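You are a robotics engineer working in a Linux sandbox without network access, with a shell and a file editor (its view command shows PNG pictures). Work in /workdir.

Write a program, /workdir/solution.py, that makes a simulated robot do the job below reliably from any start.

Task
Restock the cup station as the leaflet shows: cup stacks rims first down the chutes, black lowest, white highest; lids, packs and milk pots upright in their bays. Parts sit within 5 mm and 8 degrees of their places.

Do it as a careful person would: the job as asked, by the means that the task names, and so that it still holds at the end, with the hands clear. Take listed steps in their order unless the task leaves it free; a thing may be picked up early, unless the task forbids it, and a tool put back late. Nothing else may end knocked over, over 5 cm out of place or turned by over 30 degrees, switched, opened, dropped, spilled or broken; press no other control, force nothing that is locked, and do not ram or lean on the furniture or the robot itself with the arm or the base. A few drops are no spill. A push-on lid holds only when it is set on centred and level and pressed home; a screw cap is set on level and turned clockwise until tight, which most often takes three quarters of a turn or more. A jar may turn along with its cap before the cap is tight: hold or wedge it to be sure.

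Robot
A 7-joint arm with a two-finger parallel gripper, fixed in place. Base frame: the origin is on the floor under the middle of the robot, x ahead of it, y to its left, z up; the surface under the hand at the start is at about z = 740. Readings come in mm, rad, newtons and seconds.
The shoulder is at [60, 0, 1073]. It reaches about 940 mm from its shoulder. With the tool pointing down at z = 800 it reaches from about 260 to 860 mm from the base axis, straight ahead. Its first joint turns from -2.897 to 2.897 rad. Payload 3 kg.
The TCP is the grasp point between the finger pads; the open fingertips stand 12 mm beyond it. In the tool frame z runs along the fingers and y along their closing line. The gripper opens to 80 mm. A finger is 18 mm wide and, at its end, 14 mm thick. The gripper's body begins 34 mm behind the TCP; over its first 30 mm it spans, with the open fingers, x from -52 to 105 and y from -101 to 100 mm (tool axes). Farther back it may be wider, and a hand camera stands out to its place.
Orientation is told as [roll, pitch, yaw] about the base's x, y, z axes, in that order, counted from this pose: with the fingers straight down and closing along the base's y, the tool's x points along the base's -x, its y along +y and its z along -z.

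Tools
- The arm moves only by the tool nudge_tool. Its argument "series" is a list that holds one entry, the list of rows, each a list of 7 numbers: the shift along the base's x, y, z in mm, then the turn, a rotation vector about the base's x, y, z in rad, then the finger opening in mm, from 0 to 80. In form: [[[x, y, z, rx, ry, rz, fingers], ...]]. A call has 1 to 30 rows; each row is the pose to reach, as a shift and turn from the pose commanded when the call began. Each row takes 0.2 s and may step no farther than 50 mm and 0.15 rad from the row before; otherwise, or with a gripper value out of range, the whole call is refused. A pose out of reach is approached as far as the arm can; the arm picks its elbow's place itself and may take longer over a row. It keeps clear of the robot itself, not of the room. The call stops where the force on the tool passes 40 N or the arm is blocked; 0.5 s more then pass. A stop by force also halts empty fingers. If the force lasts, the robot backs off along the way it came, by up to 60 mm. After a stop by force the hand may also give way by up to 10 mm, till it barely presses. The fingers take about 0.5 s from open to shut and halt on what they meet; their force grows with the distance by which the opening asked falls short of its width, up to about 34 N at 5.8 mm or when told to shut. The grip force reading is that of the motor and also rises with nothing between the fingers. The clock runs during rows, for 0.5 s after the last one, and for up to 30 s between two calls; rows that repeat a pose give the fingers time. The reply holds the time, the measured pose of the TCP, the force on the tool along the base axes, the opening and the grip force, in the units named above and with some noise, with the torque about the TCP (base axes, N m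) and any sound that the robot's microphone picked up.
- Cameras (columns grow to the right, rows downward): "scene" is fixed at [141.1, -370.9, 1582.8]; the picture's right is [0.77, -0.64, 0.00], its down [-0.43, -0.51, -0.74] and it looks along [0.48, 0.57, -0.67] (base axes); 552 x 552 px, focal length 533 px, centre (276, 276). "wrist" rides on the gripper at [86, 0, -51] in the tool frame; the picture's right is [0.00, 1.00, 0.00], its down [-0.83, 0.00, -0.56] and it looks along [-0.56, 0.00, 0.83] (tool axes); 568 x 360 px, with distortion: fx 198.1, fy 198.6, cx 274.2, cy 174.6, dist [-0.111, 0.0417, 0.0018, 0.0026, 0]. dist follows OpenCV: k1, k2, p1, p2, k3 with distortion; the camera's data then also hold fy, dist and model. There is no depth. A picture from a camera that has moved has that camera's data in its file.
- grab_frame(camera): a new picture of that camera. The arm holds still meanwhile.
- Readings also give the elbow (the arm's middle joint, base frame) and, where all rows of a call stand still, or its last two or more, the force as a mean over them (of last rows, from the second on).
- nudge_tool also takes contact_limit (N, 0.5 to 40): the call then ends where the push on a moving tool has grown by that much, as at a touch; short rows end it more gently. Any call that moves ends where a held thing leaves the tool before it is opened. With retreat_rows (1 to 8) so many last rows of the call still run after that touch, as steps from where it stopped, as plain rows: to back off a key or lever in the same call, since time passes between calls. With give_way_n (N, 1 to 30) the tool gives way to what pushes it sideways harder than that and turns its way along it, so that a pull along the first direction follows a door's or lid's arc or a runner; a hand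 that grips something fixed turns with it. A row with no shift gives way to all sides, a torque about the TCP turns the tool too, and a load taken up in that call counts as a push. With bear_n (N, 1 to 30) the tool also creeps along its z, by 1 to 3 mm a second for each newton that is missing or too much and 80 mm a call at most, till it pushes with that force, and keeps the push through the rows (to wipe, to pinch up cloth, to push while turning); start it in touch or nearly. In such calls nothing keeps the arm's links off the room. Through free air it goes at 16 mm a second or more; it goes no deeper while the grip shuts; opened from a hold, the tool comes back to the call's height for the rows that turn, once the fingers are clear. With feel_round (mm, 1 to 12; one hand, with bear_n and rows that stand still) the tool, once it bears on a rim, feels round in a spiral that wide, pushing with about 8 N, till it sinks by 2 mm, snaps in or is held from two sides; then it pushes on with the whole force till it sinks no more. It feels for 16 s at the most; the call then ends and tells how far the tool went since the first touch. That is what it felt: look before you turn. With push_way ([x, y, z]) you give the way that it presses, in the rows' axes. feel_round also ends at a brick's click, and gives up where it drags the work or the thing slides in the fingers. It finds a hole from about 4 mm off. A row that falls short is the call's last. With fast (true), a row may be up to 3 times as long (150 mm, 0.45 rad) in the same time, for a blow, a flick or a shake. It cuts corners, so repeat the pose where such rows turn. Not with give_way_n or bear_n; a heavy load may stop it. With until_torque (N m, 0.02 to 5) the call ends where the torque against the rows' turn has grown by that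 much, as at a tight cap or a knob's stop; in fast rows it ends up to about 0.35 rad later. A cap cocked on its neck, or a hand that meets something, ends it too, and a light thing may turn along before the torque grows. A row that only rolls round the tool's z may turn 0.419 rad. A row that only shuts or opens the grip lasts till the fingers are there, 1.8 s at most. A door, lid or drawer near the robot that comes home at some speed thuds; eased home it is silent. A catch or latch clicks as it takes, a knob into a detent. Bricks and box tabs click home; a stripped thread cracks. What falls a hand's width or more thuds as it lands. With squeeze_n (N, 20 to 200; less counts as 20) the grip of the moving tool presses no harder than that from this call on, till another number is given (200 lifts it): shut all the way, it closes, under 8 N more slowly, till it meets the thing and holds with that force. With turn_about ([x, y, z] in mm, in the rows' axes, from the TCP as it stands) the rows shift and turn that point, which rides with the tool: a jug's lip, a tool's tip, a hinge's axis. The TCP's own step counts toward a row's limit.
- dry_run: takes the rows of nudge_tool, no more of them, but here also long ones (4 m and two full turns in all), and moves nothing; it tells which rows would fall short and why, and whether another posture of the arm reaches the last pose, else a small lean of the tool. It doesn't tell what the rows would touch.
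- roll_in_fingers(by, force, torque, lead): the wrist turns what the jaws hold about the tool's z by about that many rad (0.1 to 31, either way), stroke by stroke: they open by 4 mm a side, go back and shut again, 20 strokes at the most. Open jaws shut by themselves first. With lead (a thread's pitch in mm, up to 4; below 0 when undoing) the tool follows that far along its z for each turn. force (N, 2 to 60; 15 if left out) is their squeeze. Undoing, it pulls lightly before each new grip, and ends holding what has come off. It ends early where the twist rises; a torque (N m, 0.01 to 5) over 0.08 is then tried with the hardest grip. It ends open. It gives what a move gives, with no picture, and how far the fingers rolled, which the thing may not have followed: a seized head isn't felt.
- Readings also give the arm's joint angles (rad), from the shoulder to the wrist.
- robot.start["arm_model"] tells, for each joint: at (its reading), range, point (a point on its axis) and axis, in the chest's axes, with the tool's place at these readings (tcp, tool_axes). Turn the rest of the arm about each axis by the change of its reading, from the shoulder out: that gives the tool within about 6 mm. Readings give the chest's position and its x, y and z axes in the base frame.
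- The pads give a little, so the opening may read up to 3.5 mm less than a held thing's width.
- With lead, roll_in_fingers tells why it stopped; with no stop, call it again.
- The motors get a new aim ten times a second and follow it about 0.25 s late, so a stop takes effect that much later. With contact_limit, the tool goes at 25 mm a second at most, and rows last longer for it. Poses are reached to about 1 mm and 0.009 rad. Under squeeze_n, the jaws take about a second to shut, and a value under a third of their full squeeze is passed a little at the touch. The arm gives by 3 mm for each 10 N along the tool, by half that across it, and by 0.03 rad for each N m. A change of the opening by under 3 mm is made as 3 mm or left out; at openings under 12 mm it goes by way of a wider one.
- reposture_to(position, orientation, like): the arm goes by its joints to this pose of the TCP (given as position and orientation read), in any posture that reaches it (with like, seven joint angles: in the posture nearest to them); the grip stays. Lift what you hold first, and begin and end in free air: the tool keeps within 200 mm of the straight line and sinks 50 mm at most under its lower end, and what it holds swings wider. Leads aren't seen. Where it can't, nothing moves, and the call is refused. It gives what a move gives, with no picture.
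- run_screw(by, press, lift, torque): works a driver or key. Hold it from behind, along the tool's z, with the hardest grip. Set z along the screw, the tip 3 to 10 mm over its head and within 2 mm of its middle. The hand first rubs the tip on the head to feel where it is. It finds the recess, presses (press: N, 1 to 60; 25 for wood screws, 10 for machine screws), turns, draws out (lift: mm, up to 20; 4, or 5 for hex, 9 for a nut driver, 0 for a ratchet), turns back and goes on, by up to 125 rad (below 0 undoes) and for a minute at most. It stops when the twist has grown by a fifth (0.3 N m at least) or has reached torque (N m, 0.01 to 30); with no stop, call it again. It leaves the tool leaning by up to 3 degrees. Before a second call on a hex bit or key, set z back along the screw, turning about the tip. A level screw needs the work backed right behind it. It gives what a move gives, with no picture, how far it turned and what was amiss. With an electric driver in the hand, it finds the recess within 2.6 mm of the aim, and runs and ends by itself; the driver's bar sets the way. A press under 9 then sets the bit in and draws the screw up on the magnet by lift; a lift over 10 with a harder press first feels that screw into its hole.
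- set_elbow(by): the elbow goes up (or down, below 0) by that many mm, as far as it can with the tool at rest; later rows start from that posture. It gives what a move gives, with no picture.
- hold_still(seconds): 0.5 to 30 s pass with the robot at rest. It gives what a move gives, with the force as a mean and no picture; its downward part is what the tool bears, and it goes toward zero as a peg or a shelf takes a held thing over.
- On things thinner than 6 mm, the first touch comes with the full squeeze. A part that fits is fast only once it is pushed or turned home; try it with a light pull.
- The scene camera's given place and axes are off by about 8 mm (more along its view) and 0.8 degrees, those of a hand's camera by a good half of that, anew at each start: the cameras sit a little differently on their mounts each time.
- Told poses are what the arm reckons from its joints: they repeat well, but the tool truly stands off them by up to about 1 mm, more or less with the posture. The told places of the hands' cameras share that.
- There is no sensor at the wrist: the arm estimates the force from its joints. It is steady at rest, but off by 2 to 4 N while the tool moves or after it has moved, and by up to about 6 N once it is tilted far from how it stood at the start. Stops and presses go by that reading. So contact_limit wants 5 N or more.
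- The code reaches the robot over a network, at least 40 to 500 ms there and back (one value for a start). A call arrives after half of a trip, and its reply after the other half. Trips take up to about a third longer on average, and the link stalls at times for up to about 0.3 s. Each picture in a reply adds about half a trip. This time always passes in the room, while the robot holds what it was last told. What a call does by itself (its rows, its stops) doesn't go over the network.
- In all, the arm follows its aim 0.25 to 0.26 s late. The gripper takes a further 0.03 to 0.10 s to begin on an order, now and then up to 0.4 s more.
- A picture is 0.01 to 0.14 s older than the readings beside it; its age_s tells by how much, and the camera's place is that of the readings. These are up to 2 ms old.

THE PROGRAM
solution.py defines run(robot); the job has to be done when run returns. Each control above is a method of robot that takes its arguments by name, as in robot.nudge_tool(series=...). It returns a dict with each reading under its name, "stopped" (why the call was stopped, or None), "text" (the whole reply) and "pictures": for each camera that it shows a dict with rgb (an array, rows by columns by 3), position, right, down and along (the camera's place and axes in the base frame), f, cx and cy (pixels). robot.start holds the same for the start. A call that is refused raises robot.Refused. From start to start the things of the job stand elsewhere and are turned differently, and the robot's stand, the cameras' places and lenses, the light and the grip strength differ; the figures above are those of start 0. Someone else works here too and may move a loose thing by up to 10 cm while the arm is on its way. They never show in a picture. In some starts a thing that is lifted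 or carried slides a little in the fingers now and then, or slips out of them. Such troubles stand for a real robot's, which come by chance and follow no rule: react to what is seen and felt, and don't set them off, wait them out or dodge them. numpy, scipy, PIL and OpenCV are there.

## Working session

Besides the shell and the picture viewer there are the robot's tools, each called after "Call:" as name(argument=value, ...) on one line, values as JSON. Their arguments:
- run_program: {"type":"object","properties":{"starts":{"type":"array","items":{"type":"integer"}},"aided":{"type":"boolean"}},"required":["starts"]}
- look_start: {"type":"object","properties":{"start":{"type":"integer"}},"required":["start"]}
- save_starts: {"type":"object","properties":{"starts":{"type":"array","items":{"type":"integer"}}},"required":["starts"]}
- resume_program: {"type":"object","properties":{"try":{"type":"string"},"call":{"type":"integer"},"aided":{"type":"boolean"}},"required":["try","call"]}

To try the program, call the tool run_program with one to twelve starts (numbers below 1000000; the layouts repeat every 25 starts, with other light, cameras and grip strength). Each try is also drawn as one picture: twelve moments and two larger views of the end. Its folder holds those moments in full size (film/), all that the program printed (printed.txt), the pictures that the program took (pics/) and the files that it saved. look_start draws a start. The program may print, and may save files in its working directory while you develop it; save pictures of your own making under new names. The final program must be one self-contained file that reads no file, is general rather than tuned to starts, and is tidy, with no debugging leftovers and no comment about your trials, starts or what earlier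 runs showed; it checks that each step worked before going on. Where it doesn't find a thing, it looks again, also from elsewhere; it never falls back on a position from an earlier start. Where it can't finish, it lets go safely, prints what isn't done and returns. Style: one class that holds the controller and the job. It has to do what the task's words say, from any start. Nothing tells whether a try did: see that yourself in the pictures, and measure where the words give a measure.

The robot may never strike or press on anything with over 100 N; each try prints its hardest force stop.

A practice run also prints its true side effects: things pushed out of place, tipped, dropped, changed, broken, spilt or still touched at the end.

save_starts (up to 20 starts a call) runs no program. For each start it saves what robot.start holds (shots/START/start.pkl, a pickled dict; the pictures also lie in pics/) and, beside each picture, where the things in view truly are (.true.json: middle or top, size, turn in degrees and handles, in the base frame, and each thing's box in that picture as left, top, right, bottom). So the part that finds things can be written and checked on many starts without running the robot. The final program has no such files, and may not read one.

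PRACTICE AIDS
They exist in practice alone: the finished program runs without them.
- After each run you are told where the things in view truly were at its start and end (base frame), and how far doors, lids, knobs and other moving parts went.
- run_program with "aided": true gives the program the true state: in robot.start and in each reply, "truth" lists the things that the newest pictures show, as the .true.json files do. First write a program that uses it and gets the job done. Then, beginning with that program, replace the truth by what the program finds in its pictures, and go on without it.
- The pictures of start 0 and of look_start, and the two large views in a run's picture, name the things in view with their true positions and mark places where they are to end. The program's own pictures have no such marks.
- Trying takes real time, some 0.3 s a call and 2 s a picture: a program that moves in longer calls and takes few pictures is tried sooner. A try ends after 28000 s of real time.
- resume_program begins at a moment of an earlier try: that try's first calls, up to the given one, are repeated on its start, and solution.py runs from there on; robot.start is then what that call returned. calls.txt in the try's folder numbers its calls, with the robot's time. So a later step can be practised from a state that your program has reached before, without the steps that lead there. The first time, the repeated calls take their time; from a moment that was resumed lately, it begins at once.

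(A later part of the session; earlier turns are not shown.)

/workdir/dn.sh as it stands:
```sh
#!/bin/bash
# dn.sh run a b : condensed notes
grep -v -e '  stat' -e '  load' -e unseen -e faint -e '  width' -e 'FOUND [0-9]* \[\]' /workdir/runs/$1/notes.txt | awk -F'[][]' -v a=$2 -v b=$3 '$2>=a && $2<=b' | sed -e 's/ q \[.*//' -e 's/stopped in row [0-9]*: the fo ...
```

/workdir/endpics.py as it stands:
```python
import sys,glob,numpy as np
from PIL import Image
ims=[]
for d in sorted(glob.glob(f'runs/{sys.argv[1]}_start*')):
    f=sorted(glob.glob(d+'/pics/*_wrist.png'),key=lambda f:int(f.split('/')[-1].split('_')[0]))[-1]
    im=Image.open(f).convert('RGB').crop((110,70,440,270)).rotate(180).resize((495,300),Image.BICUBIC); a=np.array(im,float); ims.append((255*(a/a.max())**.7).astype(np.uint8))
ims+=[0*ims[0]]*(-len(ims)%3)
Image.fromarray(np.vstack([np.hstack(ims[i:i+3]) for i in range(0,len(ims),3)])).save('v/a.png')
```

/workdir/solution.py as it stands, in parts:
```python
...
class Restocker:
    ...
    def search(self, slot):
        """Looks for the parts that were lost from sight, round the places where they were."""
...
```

View /workdir/v/a.png

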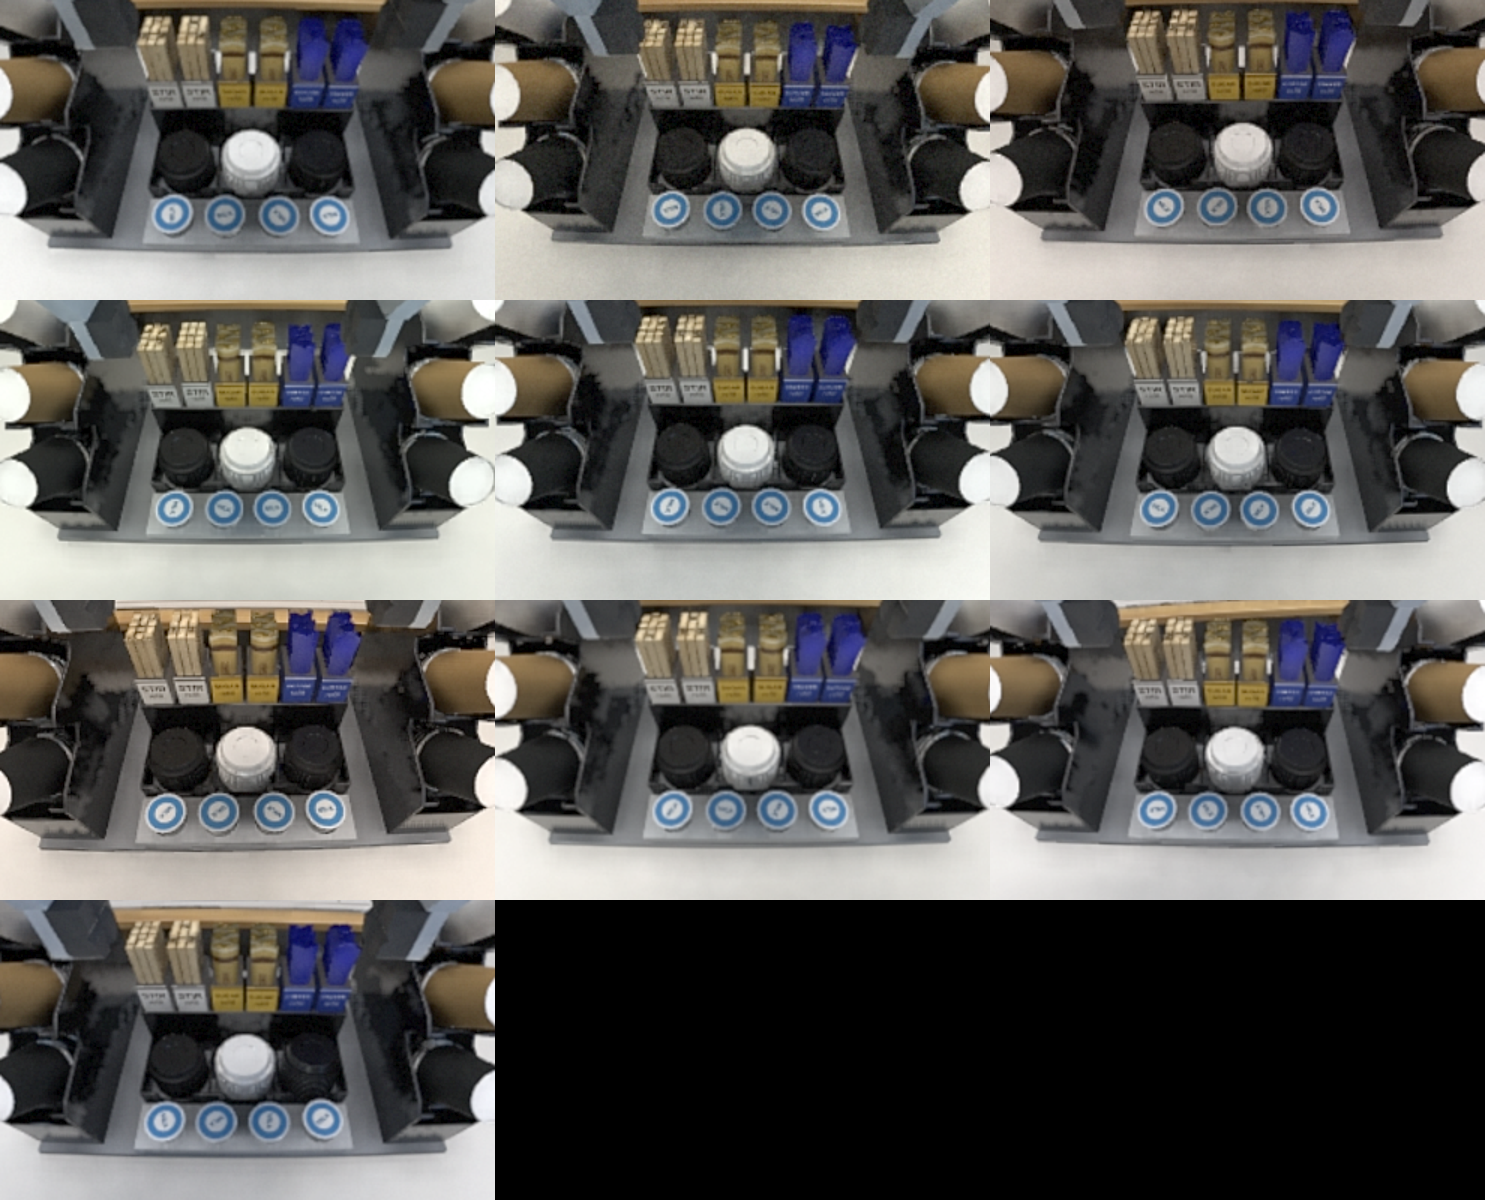

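Call:
run_program(starts=[241,54,242,243,244,245,246,247,248,249])

```text
start 241: the program ran to its end; ended at 1134 s after 789 calls; force stops 0; side effects: none; picture: runs/035_start241/film.png
truly, at the start (base frame, mm): cup station middle [461.0, 407.0, 837.0], turned -44.0 degrees; black espresso cup stack middle [266.0, 583.0, 808.0], turned -36.0 degrees; brown espresso cup stack middle [102.0, 698.0, 808.0], turned 28.0 degrees; white espresso cup stack middle [128.0, 438.0, 808.0], turned -38.0 degrees; black espresso cup stack middle [317.0, 687.0, 808.0], turned -113.0 degrees; brown espresso cup stack middle [170.0, 544.0, 808.0], turned -51.0 degrees; white espresso cup stack middle [209.0, 655.0, 808.0], turned -33.0 degrees; black espresso lid stack middle [728.0, 63.0, 763.0], turned -43.0 degrees; white espresso lid stack middle [578.0, 106.0, 763.0], turned -52.0 degrees; black espresso lid stack middle [480.0, 73.0, 763.0], turned -44.0 degrees; stirrer pack middle [585.0, -64.0, 789.0], turned 33.0 degrees; stirrer pack middle [654.0, 137.0, 789.0], turned 62.0 degrees; sugar pack middle [718.0, -26.0, 789.0], turned 43.0 degrees; sugar pack middle [904.0, 209.0, 789.0], turned 96.0 degrees; coffee pack middle [448.0, 214.0, 789.0], turned -132.0 degrees; coffee pack middle [803.0, 252.0, 789.0], turned 35.0 degrees
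truly, at the end (base frame, mm): cup station middle [461.0, 407.0, 837.0], turned -44.0 degrees; black espresso cup stack middle [545.0, 245.0, 820.0], turned -176.0 degrees; brown espresso cup stack middle [579.0, 278.0, 868.0], turned -33.0 degrees; white espresso cup stack middle [362.0, 555.0, 915.0], turned -147.0 degrees; black espresso cup stack middle [296.0, 487.0, 821.0], turned 149.0 degrees; brown espresso cup stack middle [329.0, 521.0, 868.0], turned -75.0 degrees; white espresso cup stack middle [611.0, 313.0, 916.0], turned -102.0 degrees; black espresso lid stack middle [396.0, 442.0, 771.0], turned 45.0 degrees; white espresso lid stack middle [446.0, 392.0, 771.0], turned 173.0 degrees; black espresso lid stack middle [498.0, 342.0, 771.0], turned -147.0 degrees; stirrer pack middle [425.0, 494.0, 841.0], turned 136.0 degrees; stirrer pack middle [451.0, 470.0, 841.0], turned 137.0 degrees; sugar pack middle [475.0, 445.0, 841.0], turned 136.0 degrees; sugar pack middle [498.0, 422.0, 841.0], turned 136.0 degrees; coffee pack middle [525.0, 398.0, 841.0], turned 136.0 degrees; coffee pack middle [549.0, 373.0, 841.0], turned -45.0 degrees
[93] the black lid stack is not seen where it was; [99] the sugar pack slipped out of the fingers; [154] the milk pot is not seen where it was; [184] the station is restocked; filled 19 1006 1133.9

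start 54: the program ran to its end; ended at 1199 s after 826 calls; force stops 0; side effects: none; picture: runs/035_start54/film.png
truly, at the start (base frame, mm): cup station middle [588.0, 260.0, 837.0], turned -90.0 degrees; black espresso cup stack middle [607.0, 525.0, 808.0], turned -68.0 degrees; brown espresso cup stack middle [666.0, 678.0, 808.0], turned -91.0 degrees; white espresso cup stack middle [461.0, 633.0, 808.0], turned 158.0 degrees; black espresso cup stack middle [693.0, 554.0, 808.0], turned 172.0 degrees; brown espresso cup stack middle [517.0, 532.0, 808.0], turned -83.0 degrees; white espresso cup stack middle [565.0, 627.0, 808.0], turned -119.0 degrees; black espresso lid stack middle [497.0, -143.0, 763.0], turned 104.0 degrees; white espresso lid stack middle [407.0, 136.0, 763.0], turned -80.0 degrees; black espresso lid stack middle [414.0, 35.0, 763.0], turned -123.0 degrees; stirrer pack middle [435.0, 311.0, 789.0], turned 108.0 degrees; stirrer pack middle [752.0, -122.0, 789.0], turned -25.0 degrees; sugar pack middle [736.0, 73.0, 789.0], turned 173.0 degrees; sugar pack middle [604.0, -148.0, 789.0], turned 55.0 degrees; coffee pack middle [653.0, -50.0, 789.0], turned 63.0 degrees; coffee pack middle [722.0, 13.0, 789.0], turned -71.0 degrees
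truly, at the end (base frame, mm): cup station middle [588.0, 260.0, 837.0], turned -90.0 degrees; black espresso cup stack middle [530.0, 432.0, 820.0], turned 137.0 degrees; brown espresso cup stack middle [578.0, 86.0, 868.0], turned 44.0 degrees; white espresso cup stack middle [625.0, 436.0, 915.0], turned -164.0 degrees; black espresso cup stack middle [531.0, 84.0, 821.0], turned 22.0 degrees; brown espresso cup stack middle [577.0, 434.0, 868.0], turned 164.0 degrees; white espresso cup stack middle [625.0, 89.0, 915.0], turned -82.0 degrees; black espresso lid stack middle [566.0, 331.0, 771.0], turned 176.0 degrees; white espresso lid stack middle [566.0, 260.0, 771.0], turned 5.0 degrees; black espresso lid stack middle [568.0, 189.0, 771.0], turned -129.0 degrees; stirrer pack middle [625.0, 347.0, 841.0], turned 90.0 degrees; stirrer pack middle [625.0, 312.0, 841.0], turned 90.0 degrees; sugar pack middle [626.0, 242.0, 841.0], turned -90.0 degrees; sugar pack middle [625.0, 277.0, 841.0], turned 90.0 degrees; coffee pack middle [625.0, 174.0, 841.0], turned -90.0 degrees; coffee pack middle [626.0, 208.0, 841.0], turned -90.0 degrees
[185] the station is restocked; filled 19 1172 1198.6

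start 242: the program ran to its end; ended at 1071 s after 799 calls; force stops 0; side effects: none; picture: runs/035_start242/film.png
truly, at the start (base frame, mm): cup station middle [462.0, 375.0, 837.0], turned -44.0 degrees; black espresso cup stack middle [266.0, 580.0, 808.0], turned 33.0 degrees; brown espresso cup stack middle [315.0, 717.0, 808.0], turned -37.0 degrees; white espresso cup stack middle [111.0, 612.0, 808.0], turned -42.0 degrees; black espresso cup stack middle [235.0, 846.0, 808.0], turned 134.0 degrees; brown espresso cup stack middle [205.0, 497.0, 808.0], turned -54.0 degrees; white espresso cup stack middle [187.0, 688.0, 808.0], turned -61.0 degrees; black espresso lid stack middle [688.0, -33.0, 763.0], turned -92.0 degrees; white espresso lid stack middle [570.0, 103.0, 763.0], turned -45.0 degrees; black espresso lid stack middle [561.0, -12.0, 763.0], turned 66.0 degrees; stirrer pack middle [861.0, 122.0, 789.0], turned 119.0 degrees; stirrer pack middle [811.0, 183.0, 789.0], turned 101.0 degrees; sugar pack middle [717.0, 90.0, 789.0], turned 51.0 degrees; sugar pack middle [660.0, 194.0, 789.0], turned -77.0 degrees; coffee pack middle [903.0, 205.0, 789.0], turned -57.0 degrees; coffee pack middle [791.0, 308.0, 789.0], turned 169.0 degrees
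truly, at the end (base frame, mm): cup station middle [462.0, 375.0, 837.0], turned -44.0 degrees; black espresso cup stack middle [299.0, 455.0, 821.0], turned -30.0 degrees; brown espresso cup stack middle [579.0, 246.0, 868.0], turned -118.0 degrees; white espresso cup stack middle [365.0, 522.0, 916.0], turned -136.0 degrees; black espresso cup stack middle [546.0, 212.0, 821.0], turned -87.0 degrees; brown espresso cup stack middle [331.0, 489.0, 868.0], turned -112.0 degrees; white espresso cup stack middle [612.0, 280.0, 915.0], turned -152.0 degrees; black espresso lid stack middle [499.0, 310.0, 771.0], turned -107.0 degrees; white espresso lid stack middle [446.0, 359.0, 771.0], turned -168.0 degrees; black espresso lid stack middle [397.0, 408.0, 771.0], turned 111.0 degrees; stirrer pack middle [451.0, 438.0, 841.0], turned 136.0 degrees; stirrer pack middle [427.0, 462.0, 841.0], turned 136.0 degrees; sugar pack middle [477.0, 414.0, 841.0], turned 136.0 degrees; sugar pack middle [501.0, 389.0, 841.0], turned 136.0 degrees; coffee pack middle [525.0, 366.0, 841.0], turned -44.0 degrees; coffee pack middle [550.0, 341.0, 841.0], turned 135.0 degrees
[63] the stirrer pack met something on its way down; [182] the station is restocked; filled 19 1103 1071.0

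start 243: the program ran to its end; ended at 1189 s after 753 calls; force stops 0; side effects: none; picture: runs/035_start243/film.png
truly, at the start (base frame, mm): cup station middle [473.0, 151.0, 837.0], turned -91.0 degrees; black espresso cup stack middle [498.0, 420.0, 808.0], turned -89.0 degrees; brown espresso cup stack middle [599.0, 558.0, 808.0], turned -108.0 degrees; white espresso cup stack middle [319.0, 511.0, 808.0], turned 54.0 degrees; black espresso cup stack middle [708.0, 437.0, 808.0], turned 143.0 degrees; brown espresso cup stack middle [407.0, 419.0, 808.0], turned -112.0 degrees; white espresso cup stack middle [511.0, 533.0, 808.0], turned -110.0 degrees; black espresso lid stack middle [417.0, -273.0, 763.0], turned -54.0 degrees; white espresso lid stack middle [445.0, -118.0, 763.0], turned -78.0 degrees; black espresso lid stack middle [350.0, -147.0, 763.0], turned -114.0 degrees; stirrer pack middle [307.0, -256.0, 789.0], turned -145.0 degrees; stirrer pack middle [646.0, -256.0, 789.0], turned 55.0 degrees; sugar pack middle [734.0, -235.0, 789.0], turned -76.0 degrees; sugar pack middle [631.0, 153.0, 789.0], turned -7.0 degrees; coffee pack middle [736.0, -123.0, 789.0], turned 76.0 degrees; coffee pack middle [549.0, -246.0, 789.0], turned -43.0 degrees
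truly, at the end (base frame, mm): cup station middle [473.0, 151.0, 837.0], turned -91.0 degrees; black espresso cup stack middle [418.0, 323.0, 820.0], turned -161.0 degrees; brown espresso cup stack middle [461.0, -23.0, 868.0], turned 108.0 degrees; white espresso cup stack middle [509.0, -26.0, 915.0], turned -15.0 degrees; black espresso cup stack middle [414.0, -25.0, 820.0], turned -15.0 degrees; brown espresso cup stack middle [465.0, 324.0, 868.0], turned 148.0 degrees; white espresso cup stack middle [513.0, 326.0, 915.0], turned -73.0 degrees; black espresso lid stack middle [454.0, 223.0, 771.0], turned -35.0 degrees; white espresso lid stack middle [452.0, 151.0, 771.0], turned -156.0 degrees; black espresso lid stack middle [452.0, 80.0, 771.0], turned 78.0 degrees; stirrer pack middle [512.0, 203.0, 841.0], turned -91.0 degrees; stirrer pack middle [513.0, 238.0, 841.0], turned 90.0 degrees; sugar pack middle [511.0, 168.0, 841.0], turned -91.0 degrees; sugar pack middle [511.0, 134.0, 841.0], turned 89.0 degrees; coffee pack middle [510.0, 98.0, 841.0], turned -91.0 degrees; coffee pack middle [510.0, 65.0, 841.0], turned 90.0 degrees
[77] the coffee pack met something on its way down; [159] the station is restocked; filled 19 1015 1188.9

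start 244: the program ran to its end; ended at 1425 s after 850 calls; force stops 0; side effects: none; picture: runs/035_start244/film.png
truly, at the start (base frame, mm): cup station middle [459.0, 451.0, 837.0], turned -42.0 degrees; black espresso cup stack middle [289.0, 667.0, 808.0], turned -63.0 degrees; brown espresso cup stack middle [244.0, 784.0, 808.0], turned -61.0 degrees; white espresso cup stack middle [105.0, 623.0, 808.0], turned -42.0 degrees; black espresso cup stack middle [358.0, 795.0, 808.0], turned -65.0 degrees; brown espresso cup stack middle [174.0, 553.0, 808.0], turned -46.0 degrees; white espresso cup stack middle [161.0, 703.0, 808.0], turned -48.0 degrees; black espresso lid stack middle [837.0, 161.0, 763.0], turned -148.0 degrees; white espresso lid stack middle [430.0, 199.0, 763.0], turned -23.0 degrees; black espresso lid stack middle [517.0, 132.0, 763.0], turned -76.0 degrees; stirrer pack middle [643.0, 264.0, 789.0], turned -50.0 degrees; stirrer pack middle [731.0, 255.0, 789.0], turned -159.0 degrees; sugar pack middle [729.0, 43.0, 789.0], turned 95.0 degrees; sugar pack middle [893.0, 319.0, 789.0], turned 169.0 degrees; coffee pack middle [683.0, 316.0, 789.0], turned -47.0 degrees; coffee pack middle [814.0, 396.0, 789.0], turned -20.0 degrees
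truly, at the end (base frame, mm): cup station middle [459.0, 451.0, 837.0], turned -42.0 degrees; black espresso cup stack middle [292.0, 525.0, 821.0], turned -135.0 degrees; brown espresso cup stack middle [583.0, 325.0, 868.0], turned 166.0 degrees; white espresso cup stack middle [356.0, 595.0, 916.0], turned -100.0 degrees; black espresso cup stack middle [550.0, 291.0, 821.0], turned 157.0 degrees; brown espresso cup stack middle [325.0, 559.0, 868.0], turned -99.0 degrees; white espresso cup stack middle [614.0, 360.0, 915.0], turned -117.0 degrees; black espresso lid stack middle [495.0, 386.0, 771.0], turned -144.0 degrees; white espresso lid stack middle [444.0, 438.0, 771.0], turned -77.0 degrees; black espresso lid stack middle [392.0, 484.0, 771.0], turned -53.0 degrees; stirrer pack middle [445.0, 515.0, 841.0], turned -42.0 degrees; stirrer pack middle [421.0, 537.0, 841.0], turned 139.0 degrees; sugar pack middle [472.0, 491.0, 841.0], turned 138.0 degrees; sugar pack middle [497.0, 467.0, 841.0], turned -42.0 degrees; coffee pack middle [548.0, 420.0, 841.0], turned 138.0 degrees; coffee pack middle [522.0, 444.0, 841.0], turned -42.0 degrees
[89] the coffee pack slipped out of the fingers; [202] the station is restocked; filled 19 1176 1424.0

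start 245: the program ran to its end; ended at 997 s after 733 calls; force stops 0; side effects: none; picture: runs/035_start245/film.png
truly, at the start (base frame, mm): cup station middle [589.0, -229.0, 837.0], turned -137.0 degrees; black espresso cup stack middle [789.0, -42.0, 808.0], turned -121.0 degrees; brown espresso cup stack middle [961.0, -69.0, 808.0], turned -119.0 degrees; white espresso cup stack middle [811.0, 101.0, 808.0], turned -81.0 degrees; black espresso cup stack middle [928.0, -180.0, 808.0], turned -161.0 degrees; brown espresso cup stack middle [698.0, 45.0, 808.0], turned -127.0 degrees; white espresso cup stack middle [895.0, 27.0, 808.0], turned -132.0 degrees; black espresso lid stack middle [317.0, -451.0, 763.0], turned 137.0 degrees; white espresso lid stack middle [451.0, -106.0, 763.0], turned 40.0 degrees; black espresso lid stack middle [290.0, -311.0, 763.0], turned 37.0 degrees; stirrer pack middle [455.0, -485.0, 789.0], turned 112.0 degrees; stirrer pack middle [373.0, -614.0, 789.0], turned 21.0 degrees; sugar pack middle [354.0, -535.0, 789.0], turned 179.0 degrees; sugar pack middle [139.0, -441.0, 789.0], turned 175.0 degrees; coffee pack middle [504.0, -528.0, 789.0], turned -128.0 degrees; coffee pack middle [378.0, -401.0, 789.0], turned 81.0 degrees
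truly, at the end (base frame, mm): cup station middle [589.0, -229.0, 837.0], turned -137.0 degrees; black espresso cup stack middle [420.0, -307.0, 820.0], turned 118.0 degrees; brown espresso cup stack middle [454.0, -340.0, 869.0], turned 44.0 degrees; white espresso cup stack middle [740.0, -140.0, 915.0], turned -64.0 degrees; black espresso cup stack middle [679.0, -67.0, 821.0], turned -16.0 degrees; brown espresso cup stack middle [711.0, -102.0, 868.0], turned 176.0 degrees; white espresso cup stack middle [487.0, -375.0, 915.0], turned -78.0 degrees; black espresso lid stack middle [627.0, -165.0, 771.0], turned 172.0 degrees; white espresso lid stack middle [573.0, -212.0, 771.0], turned -163.0 degrees; black espresso lid stack middle [522.0, -261.0, 771.0], turned -110.0 degrees; stirrer pack middle [652.0, -222.0, 841.0], turned 43.0 degrees; stirrer pack middle [678.0, -198.0, 841.0], turned 43.0 degrees; sugar pack middle [626.0, -245.0, 841.0], turned -137.0 degrees; sugar pack middle [601.0, -269.0, 841.0], turned -137.0 degrees; coffee pack middle [551.0, -316.0, 841.0], turned 43.0 degrees; coffee pack middle [576.0, -292.0, 841.0], turned -137.0 degrees
[135] the milk pot is not in the fingers; [165] the station is restocked; filled 19 1008 997.1

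start 246: the program ran to its end; ended at 1087 s after 757 calls; force stops 0; side effects: none; picture: runs/035_start246/film.png
truly, at the start (base frame, mm): cup station middle [507.0, 260.0, 837.0], turned -93.0 degrees; black espresso cup stack middle [485.0, 525.0, 808.0], turned -90.0 degrees; brown espresso cup stack middle [712.0, 547.0, 808.0], turned 126.0 degrees; white espresso cup stack middle [296.0, 589.0, 808.0], turned -159.0 degrees; black espresso cup stack middle [618.0, 550.0, 808.0], turned -101.0 degrees; brown espresso cup stack middle [404.0, 552.0, 808.0], turned -97.0 degrees; white espresso cup stack middle [480.0, 641.0, 808.0], turned -177.0 degrees; black espresso lid stack middle [322.0, -132.0, 763.0], turned -124.0 degrees; white espresso lid stack middle [399.0, -35.0, 763.0], turned -77.0 degrees; black espresso lid stack middle [305.0, -32.0, 763.0], turned -100.0 degrees; stirrer pack middle [526.0, -85.0, 789.0], turned 172.0 degrees; stirrer pack middle [521.0, -171.0, 789.0], turned -102.0 degrees; sugar pack middle [430.0, -125.0, 789.0], turned 121.0 degrees; sugar pack middle [622.0, -21.0, 789.0], turned -48.0 degrees; coffee pack middle [583.0, -100.0, 789.0], turned -33.0 degrees; coffee pack middle [692.0, -29.0, 789.0], turned -99.0 degrees
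truly, at the end (base frame, mm): cup station middle [507.0, 260.0, 837.0], turned -93.0 degrees; black espresso cup stack middle [459.0, 435.0, 821.0], turned -152.0 degrees; brown espresso cup stack middle [487.0, 88.0, 868.0], turned -23.0 degrees; white espresso cup stack middle [534.0, 83.0, 916.0], turned 106.0 degrees; black espresso cup stack middle [440.0, 87.0, 820.0], turned 163.0 degrees; brown espresso cup stack middle [506.0, 434.0, 868.0], turned -167.0 degrees; white espresso cup stack middle [554.0, 430.0, 915.0], turned -136.0 degrees; black espresso lid stack middle [490.0, 332.0, 771.0], turned 137.0 degrees; white espresso lid stack middle [484.0, 260.0, 771.0], turned 160.0 degrees; black espresso lid stack middle [483.0, 190.0, 771.0], turned 16.0 degrees; stirrer pack middle [549.0, 344.0, 841.0], turned -94.0 degrees; stirrer pack middle [548.0, 309.0, 841.0], turned -93.0 degrees; sugar pack middle [545.0, 275.0, 841.0], turned 86.0 degrees; sugar pack middle [543.0, 240.0, 841.0], turned -94.0 degrees; coffee pack middle [540.0, 171.0, 841.0], turned 87.0 degrees; coffee pack middle [543.0, 206.0, 841.0], turned 87.0 degrees
[170] the station is restocked; filled 19 1000 1086.3

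start 247: the program ran to its end; ended at 1275 s after 854 calls; force stops 0; side effects: none; picture: runs/035_start247/film.png
truly, at the start (base frame, mm): cup station middle [524.0, 200.0, 837.0], turned -90.0 degrees; black espresso cup stack middle [567.0, 477.0, 808.0], turned -83.0 degrees; brown espresso cup stack middle [712.0, 577.0, 808.0], turned 86.0 degrees; white espresso cup stack middle [355.0, 553.0, 808.0], turned -76.0 degrees; black espresso cup stack middle [693.0, 470.0, 808.0], turned 42.0 degrees; brown espresso cup stack middle [444.0, 478.0, 808.0], turned -80.0 degrees; white espresso cup stack middle [604.0, 558.0, 808.0], turned -104.0 degrees; black espresso lid stack middle [392.0, -217.0, 763.0], turned -49.0 degrees; white espresso lid stack middle [349.0, 203.0, 763.0], turned 104.0 degrees; black espresso lid stack middle [323.0, -115.0, 763.0], turned 97.0 degrees; stirrer pack middle [659.0, -75.0, 789.0], turned -58.0 degrees; stirrer pack middle [557.0, -292.0, 789.0], turned 178.0 degrees; sugar pack middle [723.0, -77.0, 789.0], turned 21.0 degrees; sugar pack middle [409.0, -71.0, 789.0], turned 108.0 degrees; coffee pack middle [768.0, -247.0, 789.0], turned 69.0 degrees; coffee pack middle [521.0, -214.0, 789.0], turned -122.0 degrees
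truly, at the end (base frame, mm): cup station middle [524.0, 200.0, 837.0], turned -90.0 degrees; black espresso cup stack middle [467.0, 26.0, 820.0], turned -166.0 degrees; brown espresso cup stack middle [514.0, 24.0, 868.0], turned 164.0 degrees; white espresso cup stack middle [561.0, 374.0, 916.0], turned -56.0 degrees; black espresso cup stack middle [467.0, 374.0, 821.0], turned -85.0 degrees; brown espresso cup stack middle [514.0, 372.0, 868.0], turned 164.0 degrees; white espresso cup stack middle [561.0, 23.0, 915.0], turned 115.0 degrees; black espresso lid stack middle [504.0, 271.0, 771.0], turned -124.0 degrees; white espresso lid stack middle [502.0, 200.0, 771.0], turned -101.0 degrees; black espresso lid stack middle [502.0, 130.0, 771.0], turned 149.0 degrees; stirrer pack middle [562.0, 252.0, 841.0], turned -90.0 degrees; stirrer pack middle [562.0, 286.0, 841.0], turned -90.0 degrees; sugar pack middle [562.0, 183.0, 841.0], turned 90.0 degrees; sugar pack middle [562.0, 218.0, 841.0], turned 90.0 degrees; coffee pack middle [562.0, 113.0, 841.0], turned 91.0 degrees; coffee pack middle [562.0, 149.0, 841.0], turned -91.0 degrees
[75] the coffee pack slipped out of the fingers; [111] the black lid stack has slid in the fingers; [117] the black lid stack is not seen where it was; [190] the station is restocked; filled 19 1107 1274.7

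start 248: the program ran to its end; ended at 1283 s after 834 calls; force stops 0; side effects: none; picture: runs/035_start248/film.png
truly, at the start (base frame, mm): cup station middle [502.0, 212.0, 837.0], turned -86.0 degrees; black espresso cup stack middle [479.0, 487.0, 808.0], turned -94.0 degrees; brown espresso cup stack middle [578.0, 647.0, 808.0], turned -127.0 degrees; white espresso cup stack middle [320.0, 560.0, 808.0], turned -12.0 degrees; black espresso cup stack middle [577.0, 500.0, 808.0], turned 28.0 degrees; brown espresso cup stack middle [377.0, 481.0, 808.0], turned -86.0 degrees; white espresso cup stack middle [415.0, 605.0, 808.0], turned -119.0 degrees; black espresso lid stack middle [384.0, -155.0, 763.0], turned -75.0 degrees; white espresso lid stack middle [398.0, -54.0, 763.0], turned -88.0 degrees; black espresso lid stack middle [285.0, -100.0, 763.0], turned -87.0 degrees; stirrer pack middle [302.0, -179.0, 789.0], turned -32.0 degrees; stirrer pack middle [658.0, -146.0, 789.0], turned 180.0 degrees; sugar pack middle [589.0, -55.0, 789.0], turned 140.0 degrees; sugar pack middle [486.0, -85.0, 789.0], turned -36.0 degrees; coffee pack middle [396.0, -263.0, 789.0], turned 136.0 degrees; coffee pack middle [498.0, -155.0, 789.0], turned 67.0 degrees
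truly, at the end (base frame, mm): cup station middle [502.0, 212.0, 837.0], turned -86.0 degrees; black espresso cup stack middle [457.0, 32.0, 821.0], turned 161.0 degrees; brown espresso cup stack middle [503.0, 38.0, 868.0], turned -62.0 degrees; white espresso cup stack middle [551.0, 38.0, 915.0], turned -78.0 degrees; black espresso cup stack middle [434.0, 381.0, 821.0], turned -67.0 degrees; brown espresso cup stack middle [481.0, 384.0, 868.0], turned 157.0 degrees; white espresso cup stack middle [528.0, 388.0, 916.0], turned -86.0 degrees; black espresso lid stack middle [476.0, 282.0, 771.0], turned 161.0 degrees; white espresso lid stack middle [480.0, 211.0, 771.0], turned 179.0 degrees; black espresso lid stack middle [486.0, 139.0, 771.0], turned -54.0 degrees; stirrer pack middle [537.0, 265.0, 841.0], turned 94.0 degrees; stirrer pack middle [535.0, 301.0, 841.0], turned -86.0 degrees; sugar pack middle [539.0, 196.0, 841.0], turned 94.0 degrees; sugar pack middle [538.0, 231.0, 841.0], turned 94.0 degrees; coffee pack middle [546.0, 129.0, 841.0], turned -87.0 degrees; coffee pack middle [543.0, 163.0, 841.0], turned 93.0 degrees
[98] the sugar pack met something on its way down; [100] the sugar pack met something on its way down; [155] the milk pot is not seen where it was; [185] the station is restocked; filled 19 1121 1282.1

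start 249: the program ran to its end; ended at 1205 s after 847 calls; force stops 0; side effects: none; picture: runs/035_start249/film.png
truly, at the start (base frame, mm): cup station middle [498.0, 292.0, 837.0], turned -48.0 degrees; black espresso cup stack middle [327.0, 508.0, 808.0], turned -40.0 degrees; brown espresso cup stack middle [328.0, 662.0, 808.0], turned -50.0 degrees; white espresso cup stack middle [146.0, 525.0, 808.0], turned -176.0 degrees; black espresso cup stack middle [512.0, 691.0, 808.0], turned -35.0 degrees; brown espresso cup stack middle [228.0, 402.0, 808.0], turned -62.0 degrees; white espresso cup stack middle [251.0, 619.0, 808.0], turned 37.0 degrees; black espresso lid stack middle [750.0, -94.0, 763.0], turned 102.0 degrees; white espresso lid stack middle [697.0, 57.0, 763.0], turned -44.0 degrees; black espresso lid stack middle [646.0, -160.0, 763.0], turned -50.0 degrees; stirrer pack middle [525.0, 17.0, 789.0], turned 8.0 degrees; stirrer pack middle [790.0, 144.0, 789.0], turned -17.0 degrees; sugar pack middle [747.0, 282.0, 789.0], turned 20.0 degrees; sugar pack middle [814.0, 37.0, 789.0], turned -170.0 degrees; coffee pack middle [832.0, 208.0, 789.0], turned -133.0 degrees; coffee pack middle [892.0, 78.0, 789.0], turned 100.0 degrees
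truly, at the end (base frame, mm): cup station middle [497.0, 291.0, 837.0], turned -49.0 degrees; black espresso cup stack middle [337.0, 386.0, 820.0], turned -74.0 degrees; brown espresso cup stack middle [606.0, 153.0, 868.0], turned -95.0 degrees; white espresso cup stack middle [411.0, 445.0, 915.0], turned 139.0 degrees; black espresso cup stack middle [568.0, 124.0, 820.0], turned 178.0 degrees; brown espresso cup stack middle [374.0, 416.0, 868.0], turned -74.0 degrees; white espresso cup stack middle [638.0, 187.0, 915.0], turned -57.0 degrees; black espresso lid stack middle [529.0, 225.0, 771.0], turned 95.0 degrees; white espresso lid stack middle [481.0, 278.0, 771.0], turned 171.0 degrees; black espresso lid stack middle [436.0, 331.0, 771.0], turned -28.0 degrees; stirrer pack middle [491.0, 356.0, 841.0], turned 131.0 degrees; stirrer pack middle [468.0, 381.0, 841.0], turned -49.0 degrees; sugar pack middle [537.0, 303.0, 841.0], turned -49.0 degrees; sugar pack middle [515.0, 330.0, 841.0], turned -49.0 degrees; coffee pack middle [581.0, 251.0, 841.0], turned 131.0 degrees; coffee pack middle [559.0, 277.0, 841.0], turned 131.0 degrees
[127] the black lid stack is not seen where it was; [188] the station is restocked; filled 19 1033 1204.7
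```

```bash
cd /workdir; python endpics.py 035; ./dn.sh 035_start247 106 126 | cut -c1-190; echo; ./dn.sh 035_start249 122 132 | cut -c1-190; echo; ./dn.sh 035_start245 132 142 | cut -c1-190
```

```text
[106] TAKE black lid [ 416. -134. 0.] room 12.0 level 35.0 slr [ 0. -20. 0.]
[110] PUT [12] room 6.84
[110] REFUSED [ 0.2 -0.3 0. 2.8 0.6 0.7 -2.1] [ 0.5 0.3 0. 2.7 -0. -0.3 0.1]
[111] ! the black lid has slid in the fingers
[111] SET DOWN
[111] REFUSED [ 0.6 0.3 -0. 2.7 0. -0.3 0.1] [ 0.2 -0.3 0.3 2.9 -0.6 0.2 1.1]
[111] REFUSED [ 0.2 -0.3 0.3 2.9 -0.5 0.2 1. ] [-0.3 -0.9 0.3 2.8 0.5 0.8 -0.5]
[113] STOP touch [0.6, 4.2, 3.4] [420. -27. 46.]
[113] at [420. -24. -0.]
[116] FOUND 19 [('black lid', [421, -25, 0], 0.77, 1.0)]
[116] TAKE black lid [421. -25. 0.] room 12.0 level 35.0 slr [ 0. -20. 0.]
[117] ! the black lid is not seen where it was
[120] FOUND 19 [('black lid', [496, -39, 0], 0.76, 1.0)]
[120] TAKE black lid [496. -39. 0.] room 12.0 level 35.0 slr [ 0. -20. 0.]
[124] PUT [12] room 6.84

[122] PUT [11] room 10.0
[125] TAKE black lid [ 438. -189. 0.] room 12.0 level 35.0 slr [ 0. -20. 0.]
[127] ! the black lid is not seen where it was
[130] FOUND 19 [('black lid', [356, -135, 0], 0.79, 1.0)]
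[130] TAKE black lid [ 356. -135. 0.] room 12.0 level 35.0 slr [ 0. -20. 0.]

[133] TAKE milk pot [ -81. -208. 0.] room 12.0 level 23.0 slr [ 0. 35. 0.]
[135] ! the milk pot is not in the fingers
[138] FOUND 19 [('milk pot', [17, -201, 0], 0.86, 1.0)]
[138] TAKE milk pot [ 401. -162. 0.] room 12.0 level 23.0 slr [ 0. 35. 0.]
[142] PUT [16] room 10.23
```

View /workdir/v/a.png

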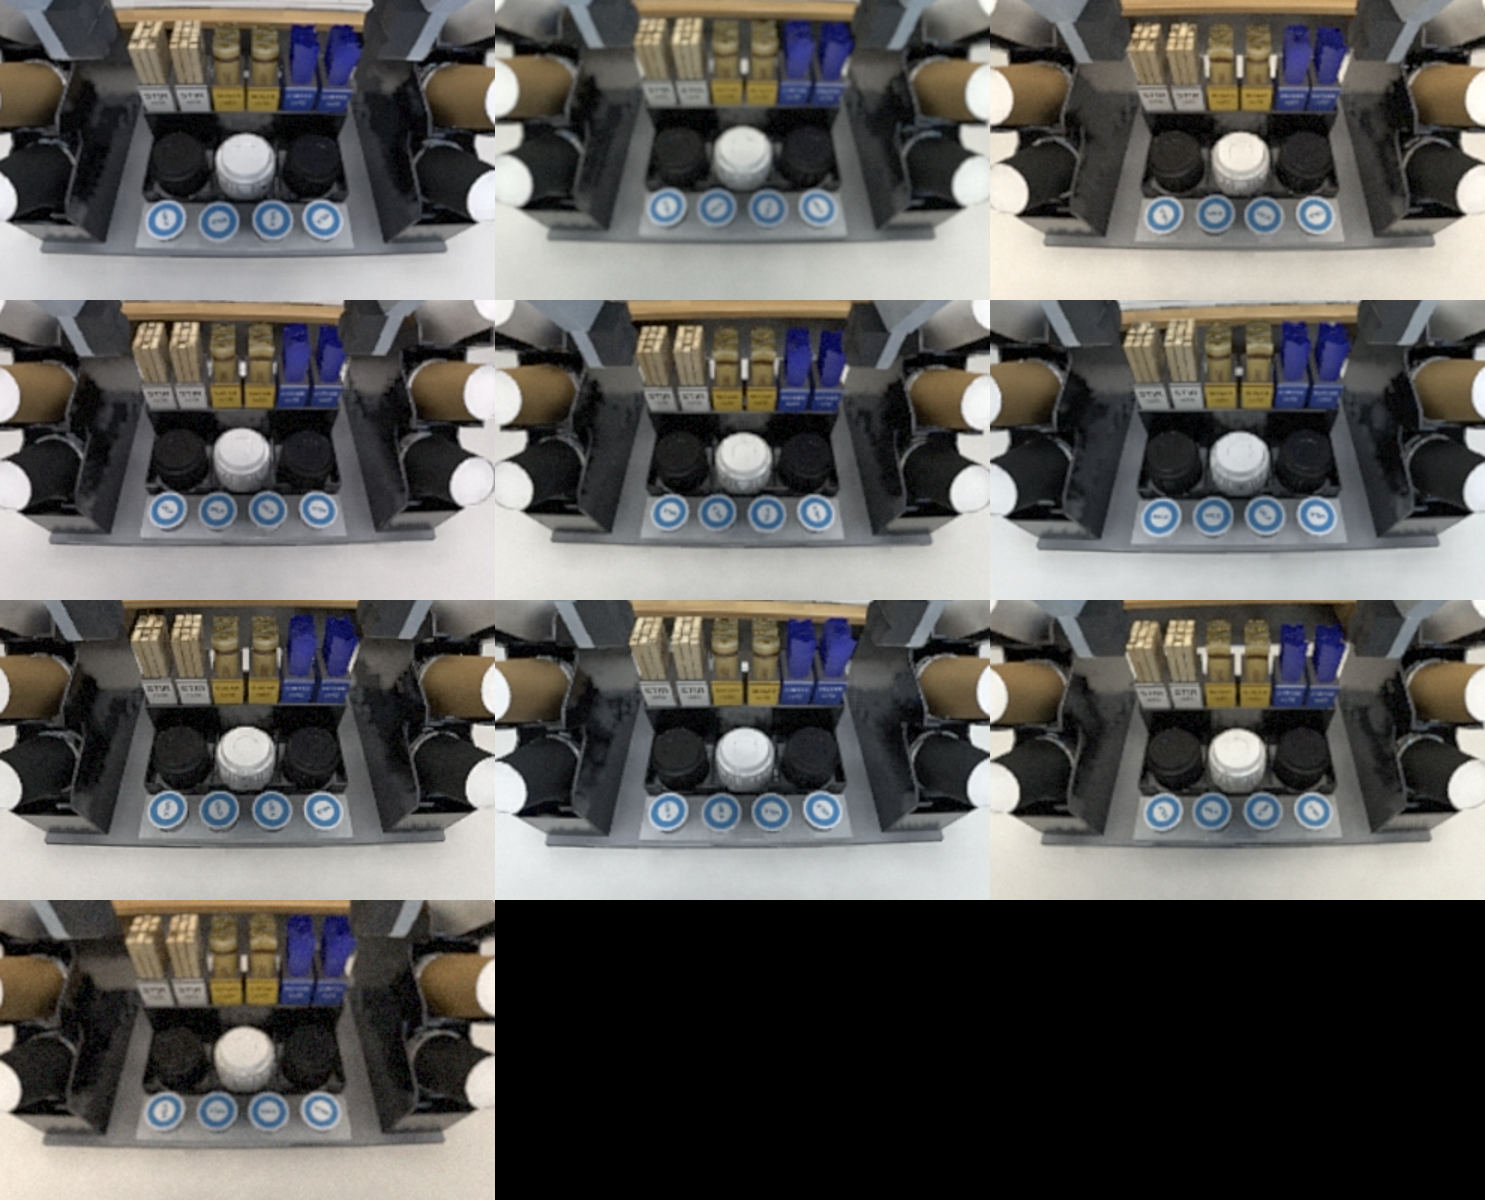

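```bash
cd /workdir && cat src/*.py > solution.py && cp solution.py final_v1.py && python - <<'E'
import ast,re,collections
s=open('solution.py').read(); t=ast.parse(s)
print('lines',s.count('\n'),'longest',max(map(len,s.split('\n'))))
print('classes',[n.name for n in t.body if isinstance(n,ast.ClassDef)])
names=collections.Counter(re.findall(r'[A-Za-z_]\w*',s))
defs=[n.name for n in ast.walk(t) if isinstance(n,ast.FunctionDef)]
print('unused defs',[d for d in defs if names[d]<2 and not d.startswith('__')])
print('dups',[d for d,c in collections.Counter(defs).items() if c>1])
consts=[x.id for n in t.body if isinstance(n,ast.Assign) for tg in n.targets for x in ast.walk(tg) if isinstance(x,ast.Name)]
print('unused consts',[c for c in consts if names[c]<2])
print('suspect',[l for l in s.split('\n') if re.search(r'open\(|pickle|truth|json|imwrite|\.save|print\(|TODO|debug|trial\b|start \d|sleep',l)])
E
tail -8 solution.py; sed -n '/^class Setback/,/def view/p' solution.py | head -70
```

```text
lines 2060 longest 119
classes ['Setback', 'NoWay', 'Restocker']
unused defs []
dups ['place', 'misses', 'model', 'measure']
unused consts []
suspect ['                trial = place(values)', '                gaps = [((self.project(view, carry(trial, points)) - pixels) * normals).sum(1)', '        for _, frame in sorted(trials, key=lambda trial: -trial[0])[:1 + len(trials) // 8]:', '        print(text)']
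        except (Setback, self.robot.Refused) as setback:
            self.report(setback)
            self.free_hand()
        self.report("not done: " + ", ".join(slot.sort.name for slot in amiss))


def run(robot):
    Restocker(robot).restock()
class Setback(Exception):
    """A step did not work out."""


class NoWay(Setback):
    """The arm cannot get to where it should."""


class Restocker:
    """The controller and the job."""

    def __init__(self, robot):
        self.robot = robot
        self.reading = robot.start
        self.opening = 80.0
        self.mount = inv(self.tool()) @ self.told(robot.start["pictures"]["wrist"])
        self.station = None
        self.home = None
        self.unsure = False
        self.checks = 0
        self.shelf = []
        self.parts = []
        self.lost = []
        self.held = None
        self.errand = None
        self.way_out = []
        self.setbacks = 0
        self.bumps = []
        self.scans = 0
        self.close_ups = []
        self.empty_views = []
        self.steps = [[Record(sort=sort, seat=seat, part=None) for sort, seat in step] for step in STEPS]
        self.slots = sum(self.steps, [])
        self.random = np.random.default_rng(0)
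        self.learn_arm(robot.start)

    # ----- pictures -----

    @staticmethod
    def told(picture):
        """The pose that a picture gives for its camera."""
        axes = np.array([picture[name] for name in ("right", "down", "along")], float).T
        return pose(picture["position"], Rotation.from_matrix(axes).as_rotvec())

    def view(self, picture, on_hand=True):
```

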